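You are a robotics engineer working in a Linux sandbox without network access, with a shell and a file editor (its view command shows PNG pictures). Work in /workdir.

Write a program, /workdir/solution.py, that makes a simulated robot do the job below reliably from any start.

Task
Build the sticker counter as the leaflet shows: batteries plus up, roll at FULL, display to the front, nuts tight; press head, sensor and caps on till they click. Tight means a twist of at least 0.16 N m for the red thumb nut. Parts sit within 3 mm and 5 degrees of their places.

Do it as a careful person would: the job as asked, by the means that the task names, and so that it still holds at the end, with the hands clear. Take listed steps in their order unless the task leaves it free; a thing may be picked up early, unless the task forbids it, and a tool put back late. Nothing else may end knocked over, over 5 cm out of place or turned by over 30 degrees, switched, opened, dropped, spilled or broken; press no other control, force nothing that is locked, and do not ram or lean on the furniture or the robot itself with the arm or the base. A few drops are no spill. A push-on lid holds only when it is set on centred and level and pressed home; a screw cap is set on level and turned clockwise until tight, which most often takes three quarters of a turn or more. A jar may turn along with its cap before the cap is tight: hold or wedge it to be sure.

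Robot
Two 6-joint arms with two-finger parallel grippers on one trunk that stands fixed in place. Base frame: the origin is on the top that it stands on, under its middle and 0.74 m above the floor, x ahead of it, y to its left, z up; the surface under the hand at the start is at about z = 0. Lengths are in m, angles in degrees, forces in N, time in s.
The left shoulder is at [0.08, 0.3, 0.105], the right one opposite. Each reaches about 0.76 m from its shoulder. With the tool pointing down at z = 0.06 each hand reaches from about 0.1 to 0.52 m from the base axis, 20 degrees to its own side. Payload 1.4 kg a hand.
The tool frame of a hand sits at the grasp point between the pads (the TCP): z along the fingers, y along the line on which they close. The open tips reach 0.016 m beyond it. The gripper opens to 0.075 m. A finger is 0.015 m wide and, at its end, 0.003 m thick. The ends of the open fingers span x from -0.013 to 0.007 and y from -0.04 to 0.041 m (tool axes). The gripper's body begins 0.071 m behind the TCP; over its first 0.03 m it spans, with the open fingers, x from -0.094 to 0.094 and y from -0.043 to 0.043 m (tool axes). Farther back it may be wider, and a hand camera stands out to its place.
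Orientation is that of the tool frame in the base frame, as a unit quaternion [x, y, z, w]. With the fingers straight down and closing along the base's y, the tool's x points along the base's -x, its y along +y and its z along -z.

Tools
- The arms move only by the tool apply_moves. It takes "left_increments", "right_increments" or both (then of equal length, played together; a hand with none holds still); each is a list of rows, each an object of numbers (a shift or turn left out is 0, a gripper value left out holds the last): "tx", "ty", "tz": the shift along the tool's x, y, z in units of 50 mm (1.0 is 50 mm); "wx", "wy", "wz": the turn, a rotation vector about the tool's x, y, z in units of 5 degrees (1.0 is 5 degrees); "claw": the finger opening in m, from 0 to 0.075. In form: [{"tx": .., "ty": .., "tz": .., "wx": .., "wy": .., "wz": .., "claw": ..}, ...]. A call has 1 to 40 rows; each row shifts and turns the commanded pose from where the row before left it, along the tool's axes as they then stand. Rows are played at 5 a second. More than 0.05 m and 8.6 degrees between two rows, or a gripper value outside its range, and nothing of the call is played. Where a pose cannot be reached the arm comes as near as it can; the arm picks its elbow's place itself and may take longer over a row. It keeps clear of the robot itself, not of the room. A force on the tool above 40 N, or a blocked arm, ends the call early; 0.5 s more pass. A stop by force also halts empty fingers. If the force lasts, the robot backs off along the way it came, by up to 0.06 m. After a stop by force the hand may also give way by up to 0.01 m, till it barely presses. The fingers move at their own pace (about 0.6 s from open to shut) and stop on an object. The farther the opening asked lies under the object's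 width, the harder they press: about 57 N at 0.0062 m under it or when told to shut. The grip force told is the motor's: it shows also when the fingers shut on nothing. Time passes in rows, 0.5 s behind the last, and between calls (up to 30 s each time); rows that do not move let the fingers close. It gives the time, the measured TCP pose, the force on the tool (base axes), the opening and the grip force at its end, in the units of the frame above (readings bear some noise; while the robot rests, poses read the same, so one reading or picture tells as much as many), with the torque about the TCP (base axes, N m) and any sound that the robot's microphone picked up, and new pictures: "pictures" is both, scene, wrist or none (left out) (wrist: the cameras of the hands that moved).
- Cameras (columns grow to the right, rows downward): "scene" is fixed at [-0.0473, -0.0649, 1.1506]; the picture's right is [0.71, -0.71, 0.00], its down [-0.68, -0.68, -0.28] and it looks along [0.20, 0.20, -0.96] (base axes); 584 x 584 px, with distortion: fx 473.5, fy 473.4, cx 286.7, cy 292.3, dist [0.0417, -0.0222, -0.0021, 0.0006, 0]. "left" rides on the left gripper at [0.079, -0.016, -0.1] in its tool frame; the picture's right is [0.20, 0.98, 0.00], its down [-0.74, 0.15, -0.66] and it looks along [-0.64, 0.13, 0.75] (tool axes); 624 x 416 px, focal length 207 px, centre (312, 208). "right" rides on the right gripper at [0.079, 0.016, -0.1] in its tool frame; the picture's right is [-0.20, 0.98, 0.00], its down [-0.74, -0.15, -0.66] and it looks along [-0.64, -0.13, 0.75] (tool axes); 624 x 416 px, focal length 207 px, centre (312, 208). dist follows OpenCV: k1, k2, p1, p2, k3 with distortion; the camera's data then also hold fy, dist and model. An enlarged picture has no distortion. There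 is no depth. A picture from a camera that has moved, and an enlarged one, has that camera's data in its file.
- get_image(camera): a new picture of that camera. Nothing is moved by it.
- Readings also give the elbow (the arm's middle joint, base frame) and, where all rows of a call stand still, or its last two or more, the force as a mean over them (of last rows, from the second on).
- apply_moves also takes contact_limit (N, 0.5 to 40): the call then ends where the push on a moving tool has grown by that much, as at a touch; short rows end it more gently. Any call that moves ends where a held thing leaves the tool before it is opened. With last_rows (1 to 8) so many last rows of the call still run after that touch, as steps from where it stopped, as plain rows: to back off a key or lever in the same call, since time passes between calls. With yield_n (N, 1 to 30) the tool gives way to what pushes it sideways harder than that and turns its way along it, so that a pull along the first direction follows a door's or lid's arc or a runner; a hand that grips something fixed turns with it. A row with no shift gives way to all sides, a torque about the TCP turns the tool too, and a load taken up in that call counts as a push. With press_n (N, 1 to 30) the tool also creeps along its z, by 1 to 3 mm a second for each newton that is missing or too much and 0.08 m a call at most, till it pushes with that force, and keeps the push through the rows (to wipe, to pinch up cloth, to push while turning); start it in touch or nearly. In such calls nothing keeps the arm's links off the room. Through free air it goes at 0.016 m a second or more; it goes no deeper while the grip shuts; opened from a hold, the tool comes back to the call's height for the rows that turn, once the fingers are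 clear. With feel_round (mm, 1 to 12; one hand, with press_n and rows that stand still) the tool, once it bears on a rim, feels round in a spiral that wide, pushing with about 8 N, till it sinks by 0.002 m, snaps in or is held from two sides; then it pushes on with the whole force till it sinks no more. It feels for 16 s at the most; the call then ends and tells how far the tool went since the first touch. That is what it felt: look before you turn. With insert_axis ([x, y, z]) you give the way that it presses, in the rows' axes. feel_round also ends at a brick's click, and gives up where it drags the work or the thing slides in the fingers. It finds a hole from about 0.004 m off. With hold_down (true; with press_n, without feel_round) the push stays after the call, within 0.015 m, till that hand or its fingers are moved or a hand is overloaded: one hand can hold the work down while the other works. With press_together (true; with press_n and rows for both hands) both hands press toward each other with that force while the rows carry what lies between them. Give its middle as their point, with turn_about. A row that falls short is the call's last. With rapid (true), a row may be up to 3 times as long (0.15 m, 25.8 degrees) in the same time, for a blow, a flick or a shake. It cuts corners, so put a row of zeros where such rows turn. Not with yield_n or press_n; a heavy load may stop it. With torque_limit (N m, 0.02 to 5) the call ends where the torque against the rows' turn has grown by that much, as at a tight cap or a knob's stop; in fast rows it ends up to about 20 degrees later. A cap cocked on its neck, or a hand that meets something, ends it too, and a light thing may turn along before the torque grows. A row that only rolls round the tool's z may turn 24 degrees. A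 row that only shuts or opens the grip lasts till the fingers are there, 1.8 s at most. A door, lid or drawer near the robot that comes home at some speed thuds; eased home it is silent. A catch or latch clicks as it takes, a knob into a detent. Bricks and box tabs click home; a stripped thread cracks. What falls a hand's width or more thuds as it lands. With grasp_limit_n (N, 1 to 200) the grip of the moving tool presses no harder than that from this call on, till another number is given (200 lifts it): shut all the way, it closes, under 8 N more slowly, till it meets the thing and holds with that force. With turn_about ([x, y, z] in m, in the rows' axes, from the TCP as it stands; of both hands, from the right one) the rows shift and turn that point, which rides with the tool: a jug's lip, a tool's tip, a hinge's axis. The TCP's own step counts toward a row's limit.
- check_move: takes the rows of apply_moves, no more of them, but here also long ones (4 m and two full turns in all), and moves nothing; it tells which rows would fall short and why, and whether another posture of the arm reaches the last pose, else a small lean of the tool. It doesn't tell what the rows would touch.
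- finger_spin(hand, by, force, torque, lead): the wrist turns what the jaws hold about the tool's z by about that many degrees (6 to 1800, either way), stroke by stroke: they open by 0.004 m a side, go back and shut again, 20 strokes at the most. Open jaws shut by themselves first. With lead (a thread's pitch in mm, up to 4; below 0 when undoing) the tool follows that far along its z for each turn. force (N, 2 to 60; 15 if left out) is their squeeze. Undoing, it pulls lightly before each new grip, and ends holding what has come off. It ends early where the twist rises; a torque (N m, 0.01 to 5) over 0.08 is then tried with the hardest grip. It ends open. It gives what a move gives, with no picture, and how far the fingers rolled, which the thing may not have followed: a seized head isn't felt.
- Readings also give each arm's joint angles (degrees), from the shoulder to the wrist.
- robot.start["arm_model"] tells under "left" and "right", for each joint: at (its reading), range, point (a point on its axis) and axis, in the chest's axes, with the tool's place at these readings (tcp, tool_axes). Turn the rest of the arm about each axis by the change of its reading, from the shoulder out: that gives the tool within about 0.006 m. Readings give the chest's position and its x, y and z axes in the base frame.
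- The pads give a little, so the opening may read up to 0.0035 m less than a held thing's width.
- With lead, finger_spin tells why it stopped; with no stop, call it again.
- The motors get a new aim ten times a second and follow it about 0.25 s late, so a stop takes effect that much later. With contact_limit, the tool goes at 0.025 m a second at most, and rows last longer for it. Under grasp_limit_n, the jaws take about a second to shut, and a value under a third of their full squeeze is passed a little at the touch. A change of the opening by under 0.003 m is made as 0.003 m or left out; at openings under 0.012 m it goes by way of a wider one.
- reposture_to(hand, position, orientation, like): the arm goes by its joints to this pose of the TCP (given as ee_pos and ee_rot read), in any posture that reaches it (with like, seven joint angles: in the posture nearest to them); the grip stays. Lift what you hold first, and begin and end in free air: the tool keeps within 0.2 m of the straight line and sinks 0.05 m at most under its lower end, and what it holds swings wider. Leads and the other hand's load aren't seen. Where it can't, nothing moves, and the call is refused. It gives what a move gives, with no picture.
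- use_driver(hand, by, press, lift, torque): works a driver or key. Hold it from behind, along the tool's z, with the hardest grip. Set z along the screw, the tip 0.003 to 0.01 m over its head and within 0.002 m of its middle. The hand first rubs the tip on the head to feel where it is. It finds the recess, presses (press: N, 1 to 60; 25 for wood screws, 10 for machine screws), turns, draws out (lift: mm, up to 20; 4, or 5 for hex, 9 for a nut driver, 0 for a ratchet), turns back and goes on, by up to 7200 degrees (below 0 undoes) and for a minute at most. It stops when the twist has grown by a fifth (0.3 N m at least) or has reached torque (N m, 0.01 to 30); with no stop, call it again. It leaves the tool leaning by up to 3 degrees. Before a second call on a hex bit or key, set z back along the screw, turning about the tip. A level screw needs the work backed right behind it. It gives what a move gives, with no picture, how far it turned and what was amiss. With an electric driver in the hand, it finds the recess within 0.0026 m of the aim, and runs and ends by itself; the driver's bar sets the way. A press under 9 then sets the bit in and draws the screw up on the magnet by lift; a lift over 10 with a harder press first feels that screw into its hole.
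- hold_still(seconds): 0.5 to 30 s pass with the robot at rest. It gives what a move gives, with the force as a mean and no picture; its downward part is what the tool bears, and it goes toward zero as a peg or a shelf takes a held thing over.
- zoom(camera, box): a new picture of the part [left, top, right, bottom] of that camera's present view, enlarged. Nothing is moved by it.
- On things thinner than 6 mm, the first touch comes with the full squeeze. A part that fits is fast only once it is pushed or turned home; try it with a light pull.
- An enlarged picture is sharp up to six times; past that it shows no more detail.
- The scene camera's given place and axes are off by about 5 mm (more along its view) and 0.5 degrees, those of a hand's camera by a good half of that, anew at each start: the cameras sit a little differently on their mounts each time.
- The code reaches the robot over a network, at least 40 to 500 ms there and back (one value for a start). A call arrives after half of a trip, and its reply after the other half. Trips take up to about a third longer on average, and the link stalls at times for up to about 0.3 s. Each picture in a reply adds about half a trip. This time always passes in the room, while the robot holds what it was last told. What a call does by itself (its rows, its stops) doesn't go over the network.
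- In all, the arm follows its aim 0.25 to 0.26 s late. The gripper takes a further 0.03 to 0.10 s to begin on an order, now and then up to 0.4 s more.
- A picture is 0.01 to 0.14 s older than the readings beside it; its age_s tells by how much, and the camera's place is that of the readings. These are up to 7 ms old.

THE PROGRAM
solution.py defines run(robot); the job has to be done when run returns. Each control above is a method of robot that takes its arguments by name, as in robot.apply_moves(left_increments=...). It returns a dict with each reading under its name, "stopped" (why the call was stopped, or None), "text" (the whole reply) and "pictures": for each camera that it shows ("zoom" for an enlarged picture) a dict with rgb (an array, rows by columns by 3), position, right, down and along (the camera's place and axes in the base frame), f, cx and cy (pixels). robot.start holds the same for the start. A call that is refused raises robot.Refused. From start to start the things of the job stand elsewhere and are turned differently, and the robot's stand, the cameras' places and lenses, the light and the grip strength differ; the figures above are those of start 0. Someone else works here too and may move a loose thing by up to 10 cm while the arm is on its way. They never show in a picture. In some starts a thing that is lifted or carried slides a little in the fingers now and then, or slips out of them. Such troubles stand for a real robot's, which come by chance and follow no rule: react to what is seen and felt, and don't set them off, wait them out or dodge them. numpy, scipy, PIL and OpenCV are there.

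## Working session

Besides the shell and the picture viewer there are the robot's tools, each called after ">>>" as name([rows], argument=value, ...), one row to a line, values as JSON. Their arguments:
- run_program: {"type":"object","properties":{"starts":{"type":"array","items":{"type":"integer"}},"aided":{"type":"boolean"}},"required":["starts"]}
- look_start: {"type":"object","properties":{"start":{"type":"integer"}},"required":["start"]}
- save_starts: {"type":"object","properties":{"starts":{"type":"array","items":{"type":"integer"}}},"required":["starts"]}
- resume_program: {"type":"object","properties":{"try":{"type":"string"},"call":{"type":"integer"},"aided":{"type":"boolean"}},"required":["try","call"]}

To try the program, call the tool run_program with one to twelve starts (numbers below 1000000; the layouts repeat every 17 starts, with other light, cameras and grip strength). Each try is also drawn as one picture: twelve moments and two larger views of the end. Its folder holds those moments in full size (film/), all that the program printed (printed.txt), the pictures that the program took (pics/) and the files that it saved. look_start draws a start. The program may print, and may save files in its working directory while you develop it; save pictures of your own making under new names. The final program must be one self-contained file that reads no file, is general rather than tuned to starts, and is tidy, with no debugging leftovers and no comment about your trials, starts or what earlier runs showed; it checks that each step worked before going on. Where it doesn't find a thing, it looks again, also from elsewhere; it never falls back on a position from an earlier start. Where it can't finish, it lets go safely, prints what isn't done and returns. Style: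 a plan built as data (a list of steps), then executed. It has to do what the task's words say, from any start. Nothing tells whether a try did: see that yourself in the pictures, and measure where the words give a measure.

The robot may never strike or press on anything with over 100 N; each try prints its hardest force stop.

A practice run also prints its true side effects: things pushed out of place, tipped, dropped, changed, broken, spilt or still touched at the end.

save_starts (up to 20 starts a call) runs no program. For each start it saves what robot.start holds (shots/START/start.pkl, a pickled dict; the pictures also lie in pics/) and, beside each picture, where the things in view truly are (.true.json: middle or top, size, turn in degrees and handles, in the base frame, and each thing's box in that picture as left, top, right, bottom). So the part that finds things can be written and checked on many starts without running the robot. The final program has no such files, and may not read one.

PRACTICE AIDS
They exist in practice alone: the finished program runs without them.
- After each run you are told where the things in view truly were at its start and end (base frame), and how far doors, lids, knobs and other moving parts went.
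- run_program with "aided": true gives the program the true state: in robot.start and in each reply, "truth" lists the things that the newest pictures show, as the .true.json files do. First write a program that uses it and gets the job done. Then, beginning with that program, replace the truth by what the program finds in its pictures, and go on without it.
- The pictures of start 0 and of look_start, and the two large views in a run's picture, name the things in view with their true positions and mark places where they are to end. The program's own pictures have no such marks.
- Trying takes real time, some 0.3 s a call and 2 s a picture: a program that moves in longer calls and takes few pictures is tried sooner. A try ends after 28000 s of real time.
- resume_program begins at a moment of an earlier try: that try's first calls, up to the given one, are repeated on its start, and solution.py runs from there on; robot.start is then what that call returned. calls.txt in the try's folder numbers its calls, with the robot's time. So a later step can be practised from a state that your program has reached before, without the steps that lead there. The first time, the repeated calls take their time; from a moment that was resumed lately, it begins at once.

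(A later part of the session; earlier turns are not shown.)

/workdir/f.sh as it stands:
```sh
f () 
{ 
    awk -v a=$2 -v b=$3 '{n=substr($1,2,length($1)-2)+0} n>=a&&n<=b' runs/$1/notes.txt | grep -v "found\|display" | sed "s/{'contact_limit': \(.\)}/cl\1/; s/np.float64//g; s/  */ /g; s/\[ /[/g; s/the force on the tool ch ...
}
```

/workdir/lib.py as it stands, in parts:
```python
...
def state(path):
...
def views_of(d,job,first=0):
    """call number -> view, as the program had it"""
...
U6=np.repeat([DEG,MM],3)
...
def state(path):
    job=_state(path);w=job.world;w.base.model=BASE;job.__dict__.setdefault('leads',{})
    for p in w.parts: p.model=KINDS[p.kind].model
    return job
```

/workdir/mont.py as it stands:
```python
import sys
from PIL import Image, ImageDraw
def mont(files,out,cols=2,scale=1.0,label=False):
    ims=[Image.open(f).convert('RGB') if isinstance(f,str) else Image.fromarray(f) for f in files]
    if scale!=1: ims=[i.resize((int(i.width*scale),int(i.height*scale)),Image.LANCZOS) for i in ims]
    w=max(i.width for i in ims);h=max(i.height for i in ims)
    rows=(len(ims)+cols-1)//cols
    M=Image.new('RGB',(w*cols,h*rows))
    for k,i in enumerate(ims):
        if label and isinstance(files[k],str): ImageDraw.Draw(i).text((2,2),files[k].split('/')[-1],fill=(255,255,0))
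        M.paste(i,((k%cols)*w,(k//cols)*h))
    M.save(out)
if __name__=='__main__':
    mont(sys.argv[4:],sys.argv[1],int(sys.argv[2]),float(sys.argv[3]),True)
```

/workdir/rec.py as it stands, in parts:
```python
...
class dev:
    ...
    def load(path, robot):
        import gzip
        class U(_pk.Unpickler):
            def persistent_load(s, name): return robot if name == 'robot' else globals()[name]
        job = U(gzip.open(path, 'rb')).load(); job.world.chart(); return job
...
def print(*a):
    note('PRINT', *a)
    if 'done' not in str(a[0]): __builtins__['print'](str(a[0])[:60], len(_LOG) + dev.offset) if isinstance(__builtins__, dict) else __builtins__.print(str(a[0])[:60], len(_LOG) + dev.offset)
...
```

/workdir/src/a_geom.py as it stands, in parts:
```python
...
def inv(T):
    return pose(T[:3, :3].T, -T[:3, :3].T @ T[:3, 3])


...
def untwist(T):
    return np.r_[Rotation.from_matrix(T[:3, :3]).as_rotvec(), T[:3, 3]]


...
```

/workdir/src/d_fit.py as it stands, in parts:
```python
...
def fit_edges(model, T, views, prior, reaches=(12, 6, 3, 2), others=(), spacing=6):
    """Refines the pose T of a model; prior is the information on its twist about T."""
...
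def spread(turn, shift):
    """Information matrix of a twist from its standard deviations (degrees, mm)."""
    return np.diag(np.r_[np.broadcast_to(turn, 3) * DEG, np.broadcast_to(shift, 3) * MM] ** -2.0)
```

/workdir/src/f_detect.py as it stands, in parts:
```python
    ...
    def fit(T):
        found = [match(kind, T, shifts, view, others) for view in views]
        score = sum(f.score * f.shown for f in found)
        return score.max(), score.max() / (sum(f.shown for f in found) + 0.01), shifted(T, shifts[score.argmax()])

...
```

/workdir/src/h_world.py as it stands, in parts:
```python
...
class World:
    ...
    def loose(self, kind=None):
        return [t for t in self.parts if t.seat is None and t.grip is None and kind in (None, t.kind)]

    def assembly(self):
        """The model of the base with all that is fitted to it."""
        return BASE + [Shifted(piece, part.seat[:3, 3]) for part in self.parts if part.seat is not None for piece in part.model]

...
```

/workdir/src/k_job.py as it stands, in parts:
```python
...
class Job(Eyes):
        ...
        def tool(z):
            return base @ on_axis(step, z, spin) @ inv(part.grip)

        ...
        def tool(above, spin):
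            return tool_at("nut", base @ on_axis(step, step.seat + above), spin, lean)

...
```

View /workdir/v/a.png

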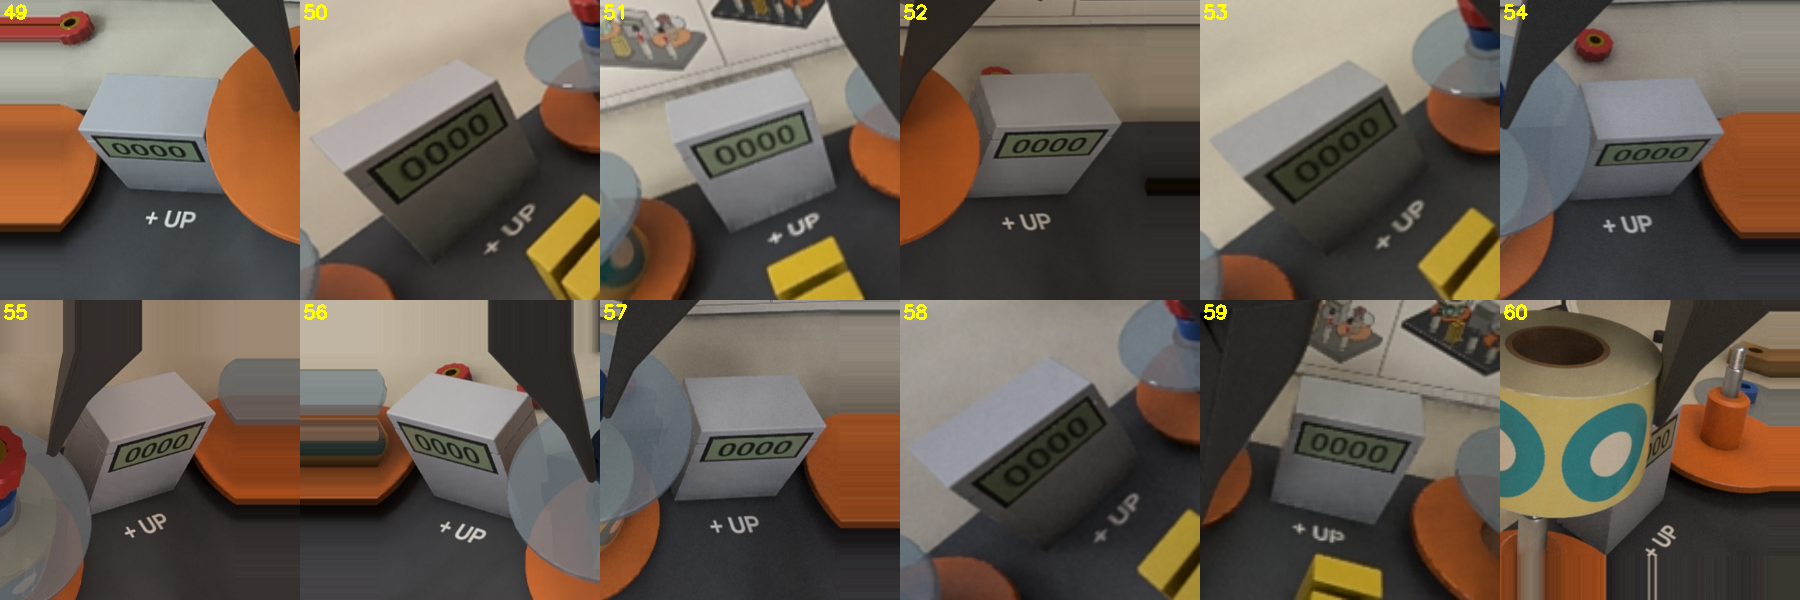

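```bash
cd /workdir; . f.sh; f 025_start55 110 345 | grep -v "route\|settled" | cut -c1-150 | head -130
```

```text
[111] in hand sup 0.68 n 325 [-0.4 0.4 0.5 -0.8 -0.3 -0.9] 9
[112] down at 3.9 askew 0
[114] direct 0.1 48 50
[114] chosen 0.1 left f1 91 0 left f1 177 0 [282.1 15.5 20. ] [0. 0. 1.]
[117] hover 0 sup 0.72 [0.2 -5.4 1.5] [0.7 -0.2 0.3]
[122] gripped 21.1 F [0.2 -0.9 3. ]
[126] in hand sup 0.79 n 364 [0.2 0.1 0.2 -1.1 -0. 0.2] 9
[126] base sup 0.69 n 634 [-0.2 -0.5 0. 4.6 0. 1.7]
[129] in hand sup 0.79 n 368 [-0. -0. 0. -0. -0. 0.] 9
[129] base sup 0.67 n 660 [-0.3 -0.3 -0.2 5.7 -1.5 0.8]
[135] over 33.5 [1. 1.2] tilt [-0.1 -0.4] F [0.3 0.6 -1. ] w 21.1
[136] stopped at 20.8 [-0.5 1.2] tilt [0. -0.4] F [0.2 -0.1 1.1] w 21.1
[137] heard snap
[137] left {'press_n': 28} F [4.8 -1.9 28.7]
[142] placed sup 0.73 n 404 col 0.91 [-0.6 0.5 -0.3]
[142] state 3 cpu 56 mem 246
[142] HEAD
[142] direct 2.3 30 26
[142] chosen 2.3 right f2 96 10 right f2 -93 10 [376.1 4.3 20. ] [0. 0. 1.]
[145] hover 0 sup 0.66 [1.7 2.9 -1.7] [0.4 0.1 -0.7]
[148] gripped 30.4 F [-2.2 -0.2 0.4]
[152] in hand sup 0.68 n 308 [0.2 0.1 0.7 -1.2 -0.5 0.7] 9
[152] base sup 0.56 n 536 [-0.5 0.7 0.2 -5.2 1.1 1.8]
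[154] over 73.5 [0.1 1.1] tilt [-0.1 -0.1] F [0.2 1.1 0.4] w 30.4
[158] in hand sup 0.70 n 267 [0. 0. 0. 0.4 0.4 -0.6] 9
[158] base sup 0.46 n 396 [-0.7 1.4 -0.5 -1.5 2.1 2. ]
[161] over 47.7 [0.4 0.1] tilt [-0.8 0. ] F [1.1 1.6 0.8] w 30.4
[162] stopped at 45.6 [-0.2 -0.5] tilt [-0.5 -0.2] F [-0.6 0.2 -0.5] w 30.4
[164] in hand sup 0.68 n 266 [0. -0.1 -0.1 0. 0. 0. ] 9
[164] base sup 0.45 n 377 [-0.8 1.1 -0.3 -2.4 1.6 1.8]
[164] seen 45.9 [1. -0.] tilt [-0.1 -0.3] F [-0.6 0.2 -0.5] w 30.4
[171] over 47.8 [0.8 -0. ] tilt [-0.1 0. ] F [0.5 1.5 -1. ] w 30.4
[172] stopped at 45.8 [1.4 -0.6] tilt [-0.1 0. ] F [0.2 0.6 -0.6] w 30.4
[174] rubbed 45.5 [-1.3 1.8] tilt [0. -0.2] F [-1.9 -1. -0.7] w 30.4
[175] stopped at 45.7 [-1.1 1.8] tilt [0. -0.2] F [-0.8 -1.3 -0.8] w 30.4
[177] rubbed 45.6 [-1.3 1.6] tilt [0.2 -0.3] F [-1. -0.5 2.2] w 30.4
[178] stopped at 46.2 [-1.4 1.2] tilt [0.2 -0.2] F [-1.9 -1.8 -0.9] w 30.4
[180] rubbed 45.2 [-0.6 0.8] tilt [0.3 0.1] F [0.9 1.1 3.3] w 30.4
[181] stopped at 45.4 [-0.9 0.1] tilt [0.7 0.1] F [-1.5 -1. -0.5] w 30.4
[183] in hand sup 0.66 n 265 [-0. 0. 0.1 0. -0. -0. ] 9
[183] base sup 0.47 n 369 [-0.6 1.3 -0.2 -2.7 0.8 1.4]
[183] seen 45.7 [-0.6 1. ] tilt [0.4 0.3] F [-1.5 -1. -0.5] w 30.4
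[186] over 47.7 [-0.6 -0.3] tilt [0.3 0.3] F [0.8 1.2 0.4] w 30.4
[187] stopped at 45.7 [0.3 -0.9] tilt [0.3 0.3] F [-0.7 -0.3 0.2] w 30.4
[189] in hand sup 0.67 n 265 [0. -0. 0. 0. -0. -0.] 9
[189] base sup 0.49 n 380 [-1. 0.8 0.1 -3.7 0.6 1.7]
[189] seen 45.6 [1.9 -0.9] tilt [0.8 -0.1] F [-0.7 -0.3 0.2] w 30.4
[196] over 48.1 [-1. -0.2] tilt [0.4 0.1] F [-0.8 -0.3 -0.8] w 30.4
[197] stopped at 46.1 [-0.5 -0.2] tilt [0.5 0.2] F [-1. -0.1 -0.7] w 30.4
[199] rubbed 45.7 [-0.4 2.7] tilt [0.1 -0.2] F [-1.3 -1.8 0.1] w 30.4
[200] stopped at 46.2 [-0.2 2.6] tilt [-0. -0.] F [-1.4 -1.6 -0.7] w 30.4
[202] rubbed 45.7 [-0.4 2.4] tilt [0.3 -0.3] F [-0.8 -1.4 1.5] w 30.4
[203] stopped at 45.9 [-0.4 2. ] tilt [0.4 -0.4] F [-1.6 -0.6 -0.9] w 30.4
[205] rubbed 45.5 [-0.1 2.3] tilt [0.5 -0.1] F [1.2 0.5 6.6] w 30.4
[206] stopped at 46.1 [-0.7 1.5] tilt [0.3 -0. ] F [-0.6 -1.3 -0.3] w 30.4
[208] in hand sup 0.67 n 266 [-0. 0.1 -0.1 -0. 0. 0. ] 9
[208] base sup 0.45 n 374 [-0.8 1.4 -0.4 -1.2 1. 1.8]
[208] seen 45.7 [-4. 1.2] tilt [-0.4 0.1] F [-0.6 -1.3 -0.3] w 30.4
[215] over 48.6 [0.5 -0.1] tilt [-0. 0.1] F [0.9 1. 0.3] w 30.4
[216] stopped at 45.8 [-0.2 0.4] tilt [0.2 -0. ] F [-1. -0.7 -1.2] w 30.4
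[218] in hand sup 0.65 n 266 [-0. -0.1 -0. 0.1 -0. -0. ] 9
[218] base sup 0.46 n 383 [-0.6 1. -0.3 -2.2 1.9 1.6]
[218] seen 45.9 [1.1 -0.4] tilt [0.7 0.2] F [-1. -0.7 -1.2] w 30.4
[219] over 48.0 [-0.6 -0.2] tilt [0.3 -0.1] F [-2. -1.1 -2.6] w 30.4
[220] stopped at 46.3 [0. -0.3] tilt [0.3 -0. ] F [-1.2 -1.2 -1. ] w 30.4
[222] rubbed 45.5 [-0. 0.5] tilt [0.4 -0.4] F [0.4 1.7 6.5] w 30.4
[223] stopped at 45.4 [0.3 0.3] tilt [0.4 -0.4] F [-1.5 -1.8 -1.2] w 30.4
[225] rubbed 45.2 [0.2 -0.2] tilt [0.2 -0.2] F [-2.6 -1.3 0.7] w 30.4
[226] stopped at 45.7 [0.7 0.7] tilt [0.3 -0.2] F [-0.5 -0.2 2. ] w 30.4
[228] rubbed 45.5 [0.9 0.5] tilt [0.3 -0.1] F [1.2 1.2 6. ] w 30.4
[229] stopped at 45.5 [0.6 -0.2] tilt [0.4 -0.2] F [-1.8 -1.3 -0.6] w 30.4
[231] in hand sup 0.67 n 295 [0.6 0.2 -0.1 -0.3 -0.1 0.3] 9
[231] base sup 0.47 n 365 [-0.8 1.1 -0.3 -1.8 1. 1.8]
[231] seen 45.1 [-0.1 1.1] tilt [0.1 -0.9] F [-1.8 -1.3 -0.6] w 30.4
[231] PRINT head: the head did not go in
[231] SETBACK the head did not go in [array([378.9, 4.9, 46.3])]
[231] state 31 cpu 62 mem 247
[235] in hand sup 0.76 n 288 [-0. -0.4 -0.1 0.1 0. 0. ] 9
[236] down at 4.7 askew 1
[238] direct 1.2 56 26
[238] chosen 1.2 right f2 -121 10 right f2 -93 10 [376.1 4.3 20. ] [0. 0. 1.]
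[240] hover 0 sup 0.71 [-0.6 1.6 4.5] [-0.2 1. 1.2]
[246] gripped 30.4 F [-0.7 -1.5 -0.2]
[250] in hand sup 0.72 n 337 [-0.5 0.2 -0.4 -0.1 0.3 -0. ] 9
[250] base sup 0.53 n 457 [-0.5 0.8 0.2 -5.5 1.5 2.4]
[252] over 72.3 [1. -0.7] tilt [-0.5 0.4] F [2.2 1.8 0.1] w 30.4
[256] in hand sup 0.74 n 339 [0. 0. -0. 0. 0. 0.] 9
[256] base sup 0.46 n 376 [-0.7 1.5 -0.7 -0.9 2.2 2.6]
[261] over 47.9 [0.1 0.2] tilt [-0.3 -0.1] F [2.5 1.8 0.4] w 30.4
[262] stopped at 44.7 [-0.5 -0. ] tilt [0. -0.2] F [-1.8 -1.7 -1.6] w 30.4
[264] in hand sup 0.72 n 339 [0. -0.1 -0. 0.1 0. -0. ] 9
[264] base sup 0.47 n 356 [-0.5 1. -0.3 -2.4 1.7 1.3]
[264] seen 45.9 [1.6 0.6] tilt [0.7 -0. ] F [-1.8 -1.7 -1.6] w 30.4
[267] over 48.2 [-0.1 -0.3] tilt [0.2 0.2] F [0.7 1.1 0.6] w 30.4
[268] stopped at 45.8 [0.6 -1.1] tilt [0.5 0.1] F [-0.7 0.1 -0.6] w 30.4
[270] rubbed 45.2 [0.8 0.8] tilt [0.4 0. ] F [0.7 1.1 5.5] w 30.4
[271] stopped at 45.5 [0.8 1. ] tilt [0.6 0.1] F [-0.2 0.1 1.2] w 30.4
[273] rubbed 45.4 [0.8 1. ] tilt [0.3 -0.1] F [0.3 0.8 6.9] w 30.4
[274] stopped at 45.3 [0.9 0.7] tilt [0.3 -0.2] F [-2.1 -2.1 -0.3] w 30.4
[276] rubbed 45.3 [1.1 1.6] tilt [0.3 0.1] F [1.4 1. 5.1] w 30.4
[277] stopped at 45.8 [0.7 1.4] tilt [0.4 0.1] F [-1.6 -1.5 -1.7] w 30.4
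[279] in hand sup 0.72 n 335 [0. 0. -0. -0. -0. 0.] 9
[279] base sup 0.47 n 346 [-0.5 1.2 -0.3 -1.4 1.7 1.8]
[279] seen 45.3 [-0.5 1.5] tilt [0.2 0. ] F [-1.6 -1.5 -1.7] w 30.4
[286] over 49.2 [-0.1 0.2] tilt [0.5 -0. ] F [-1.3 -0.6 -2. ] w 30.4
[287] stopped at 46.1 [-0.5 0.3] tilt [0.4 -0.1] F [0.7 1. 0.4] w 30.4
[289] in hand sup 0.71 n 335 [0. -0. -0. 0. 0. -0.] 9
[289] base sup 0.44 n 352 [-0.7 1.4 -0.3 -1.2 1.3 2. ]
[289] seen 46.1 [-0.9 0.5] tilt [0.2 -0.3] F [0.7 1. 0.4] w 30.4
[292] over 47.4 [-0.1 0.4] tilt [0.2 -0.2] F [1.7 2.2 0.7] w 30.4
[293] stopped at 45.8 [-0.7 0.3] tilt [0.2 -0.3] F [0.8 0.8 0.3] w 30.4
[295] rubbed 45.4 [-0.2 1.2] tilt [0.1 -0.3] F [-1.6 -1.4 -1.5] w 30.4
[296] stopped at 45.9 [0.2 1.4] tilt [0.2 -0.3] F [-0.5 -1.6 -1.7] w 30.4
[298] rubbed 45.0 [0.2 1.5] tilt [0.4 -0.4] F [-1.2 -0.3 0.9] w 30.4
[299] stopped at 45.3 [0.2 1.5] tilt [0.3 -0.5] F [-1.2 -0.4 -0.7] w 30.4
[301] rubbed 44.8 [-0. 1.5] tilt [0.3 0. ] F [1.4 2.1 5.7] w 30.4
[302] stopped at 44.7 [0.1 1.5] tilt [0.3 0. ] F [-2. -0.1 -1.1] w 30.4
[304] in hand sup 0.71 n 335 [0. -0. -0. 0. 0. 0.] 9
[304] base sup 0.45 n 351 [-0.4 1.2 -0.4 -1.3 1.8 1.5]
[304] seen 45.0 [0.3 1.2] tilt [0.5 0.3] F [-2. -0.1 -1.1] w 30.4
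[305] over 47.7 [-0.7 0.3] tilt [0.4 -0. ] F [0. 0. -0.9] w 30.4
[306] stopped at 45.8 [-1.2 0.5] tilt [0.4 -0.1] F [-0.4 -0.5 -1.5] w 30.4
[308] in hand sup 0.71 n 335 [-0. -0. -0. 0. 0. 0.] 9
[308] base sup 0.43 n 352 [-0.5 1.4 -0.3 -1.5 1.3 1.9]
[308] seen 45.4 [-1. 0.8] tilt [0.2 -0.2] F [-0.4 -0.5 -1.5] w 30.4
[309] over 48.5 [-0.3 -0.1] tilt [0. 0.1] F [-0.5 -1.2 -1.9] w 30.4
[310] stopped at 45.7 [-0.8 -0.4] tilt [0.1 -0.1] F [-0.8 -0.8 -0.8] w 30.4
[312] rubbed 45.3 [0.6 1.3] tilt [0.1 0.1] F [0.1 0.7 -0.6] w 30.4
[313] stopped at 45.4 [0.1 0.8] tilt [0.1 0.1] F [0.5 0.2 -0.2] w 30.4
[315] rubbed 44.5 [0.2 0.8] tilt [0. 0.1] F [-0.5 -0.1 2.9] w 30.4
```

```bash
cd /workdir; . f.sh; f 025_start55 320 375 | grep -v "route\|settled" | cut -c1-150; ls runs/025_start55/s0{164,152,189,340,341,342,343,344,345,346}* 2>/dev/null; f 025_start55 0 41 | grep "mount\|base"
```

```text
[321] in hand sup 0.71 n 335 [0. -0. -0. 0. -0. -0.] 9
[321] base sup 0.48 n 350 [-0.7 1.2 -0.3 -2.3 1.6 2. ]
[321] seen 45.3 [1.3 1.1] tilt [0.6 -0.2] F [2.3 2.9 3.6] w 30.4
[321] PRINT head: the head did not go in
[321] SETBACK the head did not go in [array([379.3, 3.9, 46.8])]
[321] state 32 cpu 77 mem 248
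[324] in hand sup 0.74 n 319 [0.2 -0.1 0.5 -0.1 -0.3 0.2] 9
[325] down at 4.7 askew 0
[327] direct 1.2 56 26
[327] chosen 1.2 right f2 -120 10 right f2 -93 10 [376.1 4.3 20. ] [0. 0. 1.]
[329] hover 0 sup 0.71 [-0.4 0.9 4.7] [-0.4 0.9 -0.2]
[334] gripped 30.4 F [0.3 1.2 2.8]
[338] in hand sup 0.71 n 339 [-0.2 0.2 -0.5 0.8 0.4 0. ] 9
[338] base sup 0.59 n 461 [-0.4 0.8 0.2 -6.1 2. 2. ]
[339] over 73.5 [1. -0.6] tilt [-0.2 0.1] F [-1.5 -1. -1.7] w 30.4
[343] in hand sup 0.71 n 338 [0. -0. -0.1 0. 0. 0.1] 9
[343] base sup 0.52 n 368 [-0.6 1.1 -0.3 -3. 1.6 1.9]
[348] over 48.5 [0.1 0.3] tilt [-0.5 -0.2] F [1.3 0.8 -0.3] w 30.4
[349] stopped at 45.8 [1.1 -0.2] tilt [-0.3 -0.3] F [-1.1 -1.8 -1.6] w 30.4
[351] in hand sup 0.69 n 338 [0. -0. -0. 0. 0. -0.] 9
[351] base sup 0.50 n 365 [-0.7 0.9 -0.2 -3.1 1.8 1.5]
[351] seen 46.3 [1.4 -0.5] tilt [-0.1 -0.5] F [-1.1 -1.8 -1.6] w 30.4
[354] over 48.1 [0.1 0.1] tilt [-0.2 -0.2] F [-2.3 -0.9 -0.9] w 30.4
[355] stopped at 46.6 [-0.6 -0.4] tilt [-0.2 -0.2] F [-1.4 -1.9 -1.8] w 30.4
[357] rubbed 46.7 [0.4 3.5] tilt [0.2 -0.4] F [-0.8 -0.6 -1.3] w 30.4
[358] stopped at 46.0 [0.7 2.9] tilt [0.1 -0.3] F [-1.2 0.4 0.5] w 30.4
[360] rubbed 46.0 [0.1 2.6] tilt [0.1 -0.3] F [-2.2 -2. -1.3] w 30.4
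[361] stopped at 46.3 [0.2 2.1] tilt [0.1 -0.4] F [1.4 1.5 2.2] w 30.4
[363] rubbed 45.6 [0.5 2.2] tilt [0.2 -0.4] F [0.9 0.5 5.5] w 30.4
[364] stopped at 46.1 [0.6 2.5] tilt [0.3 -0.5] F [-0.4 0.6 0.3] w 30.4
[366] in hand sup 0.70 n 339 [0. -0.1 -0.1 0. 0. 0. ] 9
[366] base sup 0.47 n 338 [-0.4 1.3 -0.4 -1.8 2. 1.8]
[366] seen 45.5 [-1.2 2.6] tilt [-0. -0.2] F [-0.4 0.6 0.3] w 30.4
[370] over 47.5 [-0. 0.2] tilt [-0.1 -0.1] F [1.6 0.8 -1.1] w 30.4
[371] stopped at 45.5 [0.5 0. ] tilt [0.1 -0.3] F [1.5 0.6 0.8] w 30.4
[373] in hand sup 0.68 n 336 [0. 0. -0. -0. 0. 0.] 9
[373] base sup 0.44 n 352 [-0.8 1.3 -0.4 -0.7 1.5 2.3]
[373] seen 45.2 [-0.6 0.3] tilt [0.1 -0.7] F [1.5 0.6 0.8] w 30.4
runs/025_start55/s0152_018.jpg
runs/025_start55/s0164_020.jpg
runs/025_start55/s0189_022.jpg
runs/025_start55/s0343_039.jpg
[3] mount left 0.95 [-1.8 1.2 6.7]
[6] mount right 0.91 [-1.6 0.6 -0.7]
[40] base [336.5 9.6] -93.2 lllllrrrr [3. 2. 2. 2. 2. 13. 2. 9. 2.]
```

```bash
cd /workdir; . f.sh; f 025_start55 374 410 | grep -v "route\|settled" | cut -c1-150 | head -24; python3 -c "
import cv2,numpy as np,glob
f=['runs/025_start55/s0152_018.jpg','runs/025_start55/s0164_020.jpg','runs/025_start55/s0189_022.jpg','runs/025_start55/s0343_039.jpg']
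im=[cv2.imread(x) for x in f];print([i.shape for i in im]);im=[cv2.resize(i,(936,624)) for i in im]
cv2.imwrite('v/a.png',np.vstack([np.hstack(im[:2]),np.hstack(im[2:])]))"
```

```text
[380] over 48.5 [-1. 0.7] tilt [0.6 -0.4] F [0. -0.2 -0.8] w 30.4
[381] stopped at 45.2 [-0.5 0.7] tilt [0.7 -0.3] F [0.6 0.4 -0.4] w 30.4
[383] rubbed 45.3 [-0.5 0.6] tilt [0.3 0.2] F [0.2 0.4 0.2] w 30.4
[384] stopped at 45.4 [-0.6 0.1] tilt [0.3 0.2] F [-1.3 -1.8 -1.7] w 30.4
[386] rubbed 44.7 [-0.6 1. ] tilt [0.5 0.2] F [1.3 1.1 4.1] w 30.4
[387] stopped at 44.8 [-1.4 0.4] tilt [0.6 0.1] F [-0.8 -1. -0.4] w 30.4
[389] rubbed 44.6 [-0.9 0.6] tilt [0.6 0.5] F [0.5 1.4 2.7] w 30.4
[390] stopped at 44.7 [-1.2 0.4] tilt [0.8 0.2] F [-1.4 -0.9 -0.4] w 30.4
[392] in hand sup 0.68 n 336 [0. -0.1 -0.1 0. 0. -0. ] 9
[392] base sup 0.45 n 354 [-0.3 1.4 -0.1 -2.1 1. 1.7]
[392] seen 45.1 [0.4 1.2] tilt [0.8 0.6] F [-1.4 -0.9 -0.4] w 30.4
[394] over 48.4 [-0.9 -0.2] tilt [0.5 0.2] F [0.7 0.8 0.5] w 30.4
[395] stopped at 45.7 [0.2 -0.6] tilt [0.4 0.3] F [-0.8 -1. -2. ] w 30.4
[397] in hand sup 0.67 n 336 [0. 0. -0. -0. 0. 0.] 9
[397] base sup 0.47 n 366 [-0.5 1.1 -0.2 -2.8 0.9 1.7]
[397] seen 45.8 [1. -0.7] tilt [0.6 0.1] F [-0.8 -1. -2. ] w 30.4
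[403] over 48.4 [-0. 0.2] tilt [0.1 0. ] F [-1.1 -1.1 -0.9] w 30.4
[404] stopped at 46.3 [0.4 -0.9] tilt [0.1 0. ] F [-0.2 -1.1 -0.9] w 30.4
[406] rubbed 45.2 [-3.5 1.1] tilt [0.4 0.1] F [-1.4 -0.1 -0.5] w 30.4
[407] stopped at 38.3 [-3.7 -0.4] tilt [0.4 0.3] F [0.5 0.1 0.2] w 30.4
[408] heard snap
[408] right {'press_n': 28} F [-1.3 1. 25.3]
[(416, 624, 3), (416, 624, 3), (416, 624, 3), (416, 624, 3)]
```

View /workdir/v/a.png

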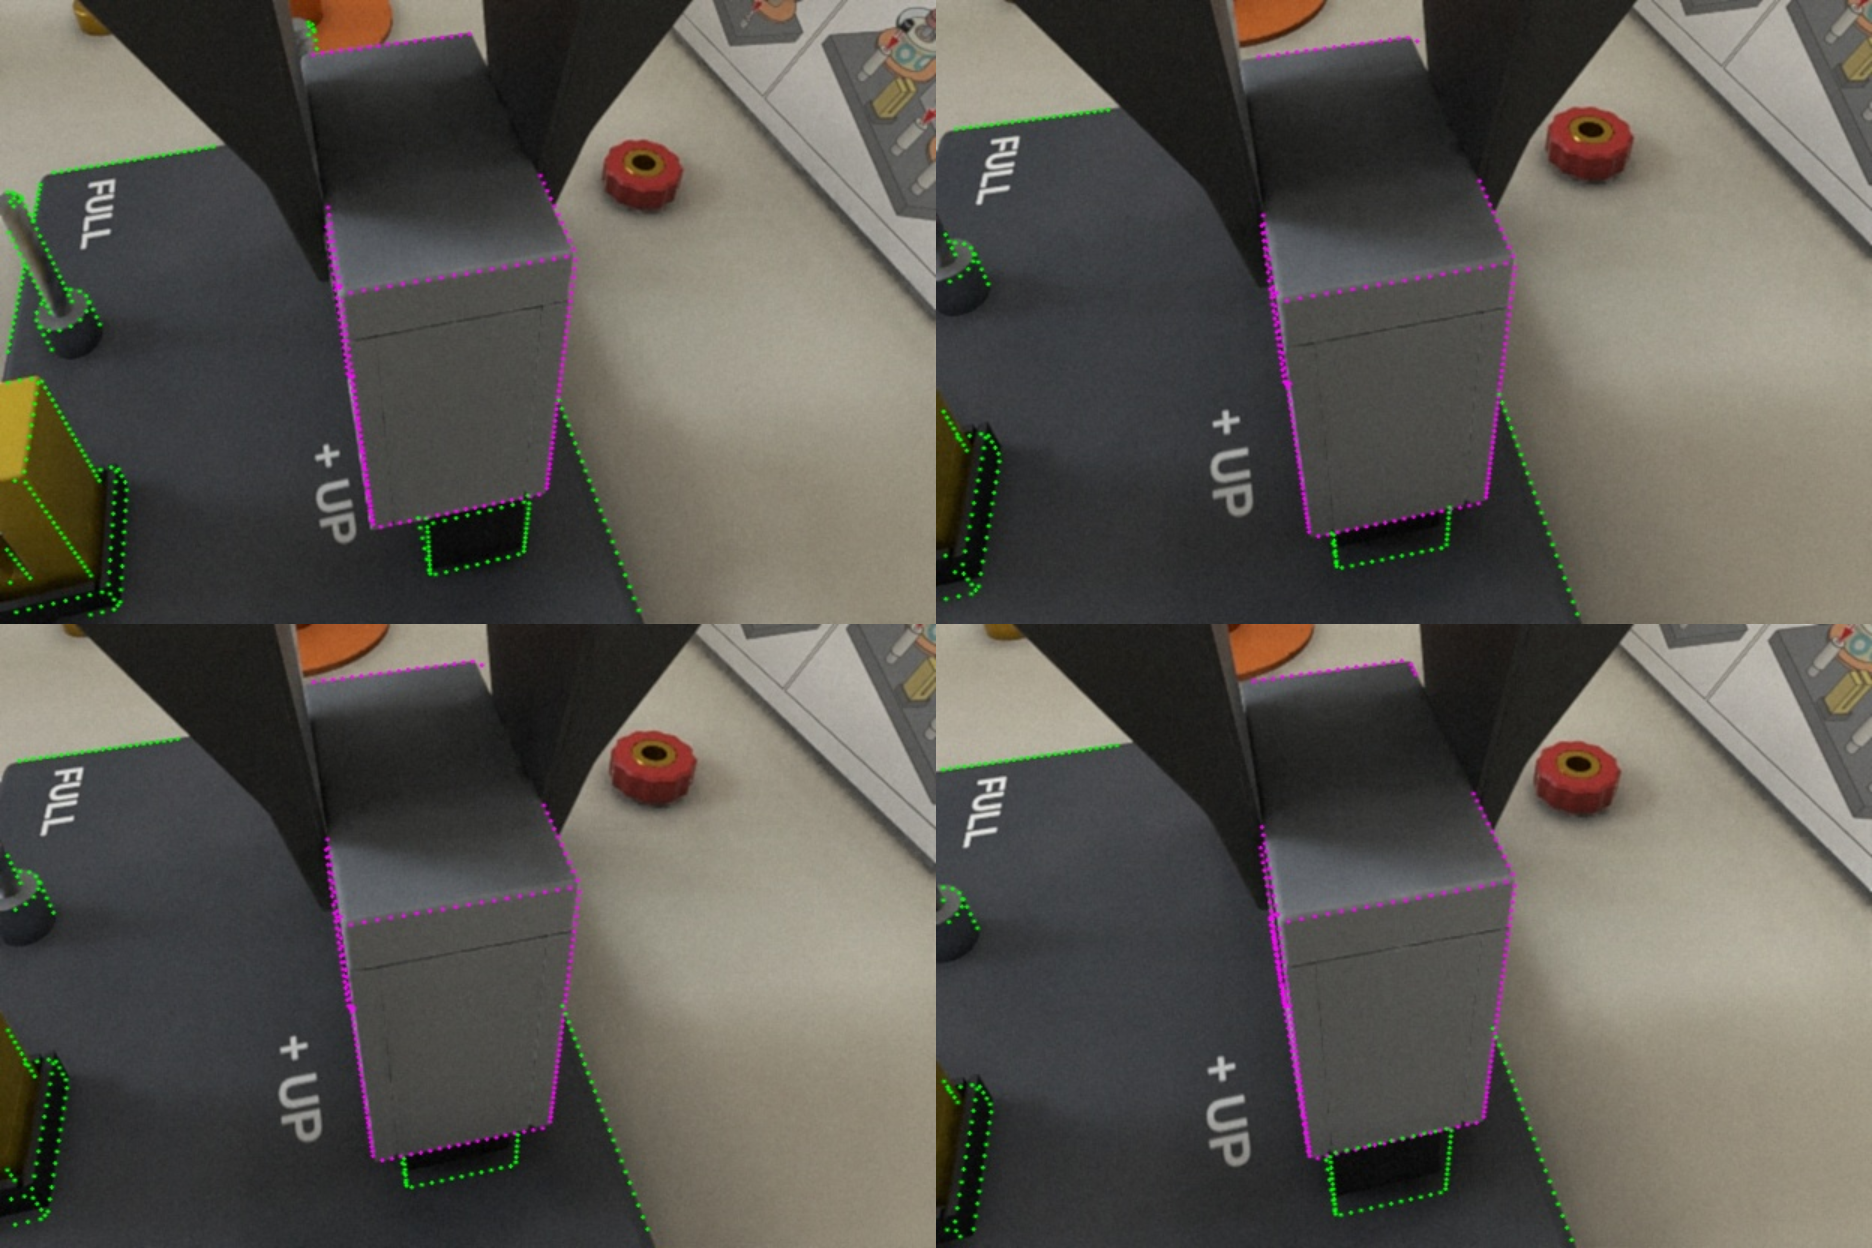

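```bash
cd /workdir; . f.sh; f 025_start56 380 520 | grep -v "route\|settled\|in hand" | cut -c1-130 | head -90
```

```text
[382] base sup 0.68 n 1036 [-0.1 0.4 0.1 -1.6 0. 2.2]
[388] over 87.3 [0.3 -0.9] tilt [-0.4 0.3] F [0.6 -0.7 -1.3] w 22.6
[389] stopped at 69.8 [-0.2 -0.1] tilt [-0.2 0.1] F [-0.8 -1.2 -1.2] w 22.6
[392] placed sup 0.75 n 225 col 0.81 [-0.1 -0.3 -1.3]
[392] state 12 cpu 88 mem 290
[392] NUT 1
[392] direct 1.6 15 20
[392] chosen 1.6 left f0 90 5 left f0 152 5 [349.3 122.3 86. ] [0. 0. 1.]
[395] hover 0 sup 0.50 [1.4 1.7 4.6] [0.3 0.1 0. ]
[399] gripped 26.3 F [1.1 -1. 2.5]
[403] base sup 0.64 n 911 [-0.4 -0.2 -0.1 1.4 -0.2 0.4]
[406] base sup 0.66 n 878 [-0.3 -0.2 0.1 1.1 0.7 0.7]
[412] over 103.4 [0.7 0.8] tilt [0.5 0.5] F [0.4 -0.2 0.9] w 26.3
[413] stopped at 103.5 [0.7 0.8] tilt [0.3 0.2] F [-0.3 -0.9 1.2] w 26.3
[415] base sup 0.66 n 925 [-0.3 -0.3 0. 1.2 0.2 0.7]
[415] seen 103.4 [0.7 1.4] tilt [0.4 0. ] F [-0.3 -0.9 1.2] w 26.3
[421] over 102.9 [0.5 0.6] tilt [-0.7 -0.8] F [1.6 -0.4 6.3] w 26.3
[422] stopped at 103.2 [1.2 1.1] tilt [-1.1 -1.3] F [-0.7 0.9 1.2] w 26.3
[424] rubbed 102.8 [-0.2 1.8] tilt [-0.6 -0.6] F [-2.1 1.1 4.9] w 26.3
[425] stopped at 103.1 [0. 1.6] tilt [-0.7 -0.7] F [-0.5 -0.5 2.1] w 26.3
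[427] rubbed 102.8 [-0.3 1.6] tilt [-0.8 -0.6] F [0.9 -1.4 6. ] w 26.3
[428] stopped at 103.1 [0.2 1.3] tilt [-1. -1.1] F [-1.1 0.8 0.6] w 26.3
[430] rubbed 102.5 [-0.6 1.8] tilt [-1.1 -0.8] F [0.2 -1.3 8.9] w 26.3
[431] stopped at 103.1 [-0.4 1.3] tilt [-1. -0.5] F [-1.8 0.6 0.2] w 26.3
[433] base sup 0.65 n 919 [-0.5 -0.2 0. 0.9 0.6 0.3]
[433] seen 103.2 [-0.4 0.8] tilt [-0.5 0.1] F [-1.8 0.6 0.2] w 26.3
[436] over 103.4 [0.2 0. ] tilt [-0.7 -0.4] F [1.9 -1.3 5.4] w 26.3
[437] stopped at 103.3 [0.3 -0.8] tilt [-0.9 -0.6] F [-0.3 1. -1.3] w 26.3
[439] base sup 0.65 n 928 [-0.5 -0.2 -0.1 2. -0.8 0.3]
[439] seen 103.6 [-0.8 0.2] tilt [-0.6 -0.5] F [-0.3 1. -1.3] w 26.3
[440] over 103.2 [0.1 0.1] tilt [-0.4 -0.6] F [-0.9 1.9 2.3] w 26.3
[441] stopped at 103.5 [-0.2 0.3] tilt [-0.4 -0.7] F [-0.3 0.1 0.5] w 26.3
[443] rubbed 103.3 [-1.8 1.2] tilt [-0.2 -0.7] F [0. -0.8 5.1] w 26.3
[444] stopped at 103.3 [-1.9 1.5] tilt [-0.4 -0.7] F [-0.7 0.9 -0.1] w 26.3
[446] rubbed 103.0 [-1.8 1.3] tilt [-0.2 -0.7] F [1.8 -0.6 6.9] w 26.3
[447] stopped at 103.2 [-1.9 1.4] tilt [-0.4 -1. ] F [-1.2 -0.1 -0.6] w 26.3
[449] rubbed 103.1 [-2. 1.3] tilt [-0.5 -0.8] F [0.9 -0.6 6.8] w 26.3
[450] stopped at 103.3 [-1.8 0.8] tilt [-0.7 -1.1] F [-1.4 1. -0.4] w 26.3
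[452] base sup 0.66 n 930 [-0.4 -0.2 0.1 1.1 0.4 0.2]
[452] seen 103.3 [-0.8 -0.1] tilt [-0.3 -0.7] F [-1.4 1. -0.4] w 26.3
[459] over 103.1 [-0.3 -0. ] tilt [0.1 -0.3] F [-0.7 0.3 3.8] w 26.3
[460] stopped at 103.5 [-0.5 -0.2] tilt [0.1 -0.3] F [-0.5 0.3 -0.3] w 26.3
[462] base sup 0.66 n 931 [-0.4 -0.1 -0. 1.2 0.2 0.3]
[462] seen 102.9 [-0.6 0.4] tilt [0.1 -0.3] F [-0.5 0.3 -0.3] w 26.3
[463] over 102.9 [0. 0.] tilt [0.1 -0.3] F [0.9 -0.5 3.1] w 26.3
[464] stopped at 102.9 [0.1 0.3] tilt [-0.1 -0.4] F [-0.9 0.6 -0.8] w 26.3
[466] rubbed 102.8 [-0.8 1.1] tilt [-0.3 -0.5] F [-0.1 -1.6 4.5] w 26.3
[467] stopped at 102.7 [-0.8 0.7] tilt [-0.5 -0.5] F [-0.7 1.4 0.6] w 26.3
[469] rubbed 102.9 [-1.2 1.9] tilt [-0.3 -0.5] F [1.7 -1.1 4.8] w 26.3
[470] stopped at 103.0 [-1.1 1.4] tilt [-0.4 -0.8] F [-1.8 1.1 -0.2] w 26.3
[472] rubbed 102.5 [-1.3 1.7] tilt [-0.1 -0.4] F [0.7 -0.8 5.4] w 26.3
[473] stopped at 102.6 [-1.3 1.4] tilt [-0.2 -0.4] F [-1.8 1.2 1.2] w 26.3
[475] base sup 0.65 n 934 [-0.5 -0.2 0.1 1.1 0.4 0.2]
[475] seen 100.5 [0.1 3.5] tilt [-1. -1.4] F [-1.8 1.2 1.2] w 26.3
[475] PRINT nut 1: the nut did not go in
[475] SETBACK the nut did not go in [array([354. , 121.7, 100.2])]
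[475] state 31 cpu 108 mem 290
[479] down at -0.4 askew 1
[481] direct 1.2 14 20
[481] chosen 1.2 left f0 165 5 left f0 152 5 [349.3 122.3 86. ] [0. 0. 1.]
[483] hover 0 sup 0.50 [-3.6 -0.1 4.4] [0.6 -0.1 0. ]
[489] gripped 26.3 F [-0.6 0.5 0.5]
[493] base sup 0.66 n 932 [-0.3 -0.1 -0. 1.1 0.2 0.3]
[496] base sup 0.65 n 932 [-0.3 -0.3 0.1 0.9 0.9 0.8]
[502] over 101.4 [-0. -0.8] tilt [-0.3 -1.1] F [1. -0.6 0.4] w 26.3
[503] stopped at 94.0 [0.2 -0.7] tilt [-0.5 -1.2] F [0.2 -0.8 2.1] w 26.3
[506] placed sup 0.46 n 278 col 0.75 [0.5 -1.6 8.2]
[506] strokes left 0 [168.3 -55.7]
[509] base sup 0.67 n 1450 [-0.4 -0.2 -0.5 0.2 -2. 0.5]
[514] stroke 28 twist 0.05 [1.1 -0.1 -1.5] [-0.1 -0.5 2.2]
[518] stroke 28 twist 0.05 [0.7 -0.9 -0.3] [1.2 -1.1 2.7]
```

```bash
cd /workdir; cat > t.py <<'E'
import lib
from lib import *
d='runs/025_start55';job=state(d+'/state03.pkl');w=job.world
V,log=views_of(d,job,140)
head=w.loose('head')[0];w.parts.remove(head)
j2=state(d+'/state31.pkl');grip=j2.arms[1].load.grip
model=w.assembly();last=None
for n in (152,158,164,183,189,208,218,231):
    views=[V[n-1],V[n]];others=[(p.model,p.T) for p in w.loose()]+[(head.model,views[0].tool@grip)]
    out=[]
    for T0 in (w.base.T,last if last is not None else w.base.T):
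        rough=fit_edges(model,T0,views[:1],spread(1,4),(8,4,2),others);fit=fit_edges(model,rough.T,views,spread(.5,2),(3,2,1),others)
        out.append('%.2f %s'%(fit.support,untwist(inv(w.base.T)@fit.T)/U6))
    if last is not None:
        f2=fit_edges(model,last,views,spread(.5,2),(4,3,2,1),others);out.append('%.2f %s'%(f2.support,untwist(inv(w.base.T)@f2.T)/U6));fit=f2
    last=fit.T;print(n,*out,sep=' | ')
E
python3 t.py
```

```text
152 | 0.56 [-0.55  0.68  0.17 -5.21  1.11  1.84] | 0.56 [-0.55  0.68  0.17 -5.21  1.11  1.84]
158 | 0.46 [-0.67  1.35 -0.47 -1.47  2.08  1.95] | 0.75 [-0.33  0.6   0.32 -5.62  1.9   1.34] | 0.75 [-0.34  0.6   0.32 -5.61  1.9   1.34]
164 | 0.46 [-0.79  1.07 -0.31 -2.4   1.58  1.76] | 0.75 [-0.25  0.62  0.31 -6.02  1.36  1.03] | 0.75 [-0.25  0.62  0.31 -6.02  1.36  1.03]
183 | 0.47 [-0.51  1.36 -0.18 -2.61  0.85  1.34] | 0.75 [-0.31  0.65  0.45 -6.51  0.64  0.72] | 0.75 [-0.31  0.65  0.45 -6.5   0.64  0.73]
189 | 0.49 [-0.98  0.8   0.11 -3.68  0.58  1.72] | 0.75 [-0.19  0.57  0.56 -6.69  0.41  1.  ] | 0.75 [-0.19  0.57  0.56 -6.69  0.41  1.  ]
208 | 0.45 [-0.8   1.42 -0.37 -1.21  0.98  1.83] | 0.76 [-0.3   0.53  0.51 -6.29  0.77  1.11] | 0.76 [-0.29  0.53  0.51 -6.3   0.77  1.1 ]
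218 | 0.46 [-0.63  1.03 -0.34 -2.18  1.9   1.56] | 0.75 [-0.32  0.52  0.32 -5.58  1.68  0.89] | 0.75 [-0.32  0.52  0.33 -5.59  1.67  0.89]
231 | 0.47 [-0.81  1.05 -0.28 -1.77  1.01  1.82] | 0.74 [-0.26  0.49  0.39 -5.9   0.78  0.98] | 0.74 [-0.26  0.49  0.39 -5.9   0.78  0.99]
```

```bash
cd /workdir; . f.sh; f 025_start56 392 506 | grep "in hand" | cut -c1-130; python3 st.py 025 hsup,hz,hand,base,psup,pz; python3 -c "
import cv2,numpy as np,glob
f=[glob.glob('runs/025_start56/s%04d*'%n)[0] for n in (395,406,462,475,483,496)]
im=[cv2.imread(x) for x in f]
cv2.imwrite('v/a.png',np.vstack([np.hstack(im[:3]),np.hstack(im[3:])]))"
```

```text
[403] in hand sup 0.47 n 283 [-0.3 1.2 0. 0.1 -0.4 1.9] 14
[406] in hand sup 0.49 n 286 [-0. 0.6 -0. 0.1 -0. -0.2] 14
[415] in hand sup 0.49 n 285 [-0.1 -0.1 0. -0.1 0. 0.2] 14
[433] in hand sup 0.49 n 283 [-0.2 0.9 0. -0.2 0.1 0.2] 14
[439] in hand sup 0.50 n 284 [-0.1 0.2 0. 0.1 -0. -0.2] 14
[452] in hand sup 0.50 n 284 [-0.1 0.5 0. -0. -0. 0. ] 14
[462] in hand sup 0.50 n 282 [-0.1 -0. 0. -0.4 0.1 0.5] 14
[475] in hand sup 0.51 n 273 [0.3 -1.2 -0. -1.9 0.3 2.6] 14
[478] in hand sup 0.50 n 278 [0.2 -0. -0. 0.3 -0. -0.4] 14
[493] in hand sup 0.49 n 284 [-0.2 1.1 0. -0.8 -0.4 2.2] 14
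[496] in hand sup 0.49 n 279 [0. -1.4 0. -2.2 0.3 2.9] 14
battery pecks 252111111111222112111121 hsup 0.62/0.66/0.71/0.85 hz -1.2/-0.6/1.5/6.5 hand 0.72/0.77/0.79/0.84 base 0.6/0.65/0.71/0.78 psup 0.71/0.73/0.78/0.81 pz 0.1/0.39/1.3/2.2
sensor pecks 122111111111 hsup 0.61/0.66/0.71/0.82 hz -4/-1.9/-0.9/2.7 hand 0.54/0.67/0.72/0.79 base 0.67/0.7/0.72/0.76 psup 0.58/0.63/0.69/0.79 pz -0.9/-0.67/-0.3/0.6
head pecks 111111f11111 hsup 0.57/0.61/0.67/0.75 hz -3.6/-1.2/0.15/4.7 hand 0.65/0.68/0.72/0.77 base 0.43/0.46/0.59/0.81 psup 0.5/0.69/0.76/0.81 pz -1.4/-0.6/-0.25/0.6
bush pecks 111111111111111111111111 hsup 0/0.68/0.71/0.76 hz -1.7/-0.7/0.6/5.8 hand 0.72/0.75/0.78/0.85 base 0.63/0.68/0.71/0.79 psup 0.61/0.65/0.67/0.73 pz -1.8/-1.1/-0.8/0.5
platter pecks 111111111111111111111111 hsup 0.03/0.65/0.7/0.76 hz -3.2/-1/0/8.4 hand 0.62/0.67/0.7/0.8 base 0.61/0.67/0.7/0.78 psup 0.64/0.67/0.7/0.74 pz -1.1/-0.67/0/1.3
roll pecks 111111111111 hsup 0.62/0.68/0.78/0.8 hz -2.3/-1.4/-0.4/4.4 hand 0.72/0.75/0.78/0.82 base 0.62/0.63/0.69/0.75 psup 0.76/0.79/0.81/0.84 pz -1.5/-0.68/0.1/0.9
core pecks 111211141111 hsup 0.78/0.8/0.82/0.83 hz -2/-1.5/0.2/3.1 hand 0.63/0.65/0.67/0.78 base 0.59/0.63/0.67/0.75 psup 0.73/0.74/0.76/0.77 pz -1.5/-1.2/-1.1/0
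flange pecks 111111111111111111111111 hsup 0.64/0.68/0.7/0.77 hz -2.3/-1.8/-0.4/5.2 hand 0.57/0.67/0.7/0.77 base 0.57/0.64/0.68/0.74 psup 0.7/0.72/0.75/0.81 pz -2.1/-1.6/-1.2/-0
nut pecks 11c12111211121f393131312 hsup 0.45/0.49/0.52/0.55 hz -2.3/1.8/4.3/9.1 hand 0.43/0.49/0.53/0.58 base 0.55/0.6/0.64/0.74 psup 0.43/0.46/0.49/0.62 pz 1.7/2.1/5.2/11.9
roller pecks 111111112111111111111111111211111111 hsup 0.34/0.62/0.68/0.73 hz -3/-0.7/0.5/4.9 hand 0.54/0.71/0.74/0.8 base 0.58/0.61/0.66/0.75 psup 0.67/0.7/0.73/0.78 pz -0.4/0.2/0.9/2.2
cap pecks 111111111111111111111111111111111211 hsup 0.03/0.66/0.69/0.85 hz -3.2/-0.8/1.2/6.4 hand 0.54/0.61/0.65/0.86 base 0.53/0.59/0.66/0.73 psup 0.6/0.63/0.66/0.79 pz -0.9/-0.35/0.3/1.5
ok pecks 000000000000 
```

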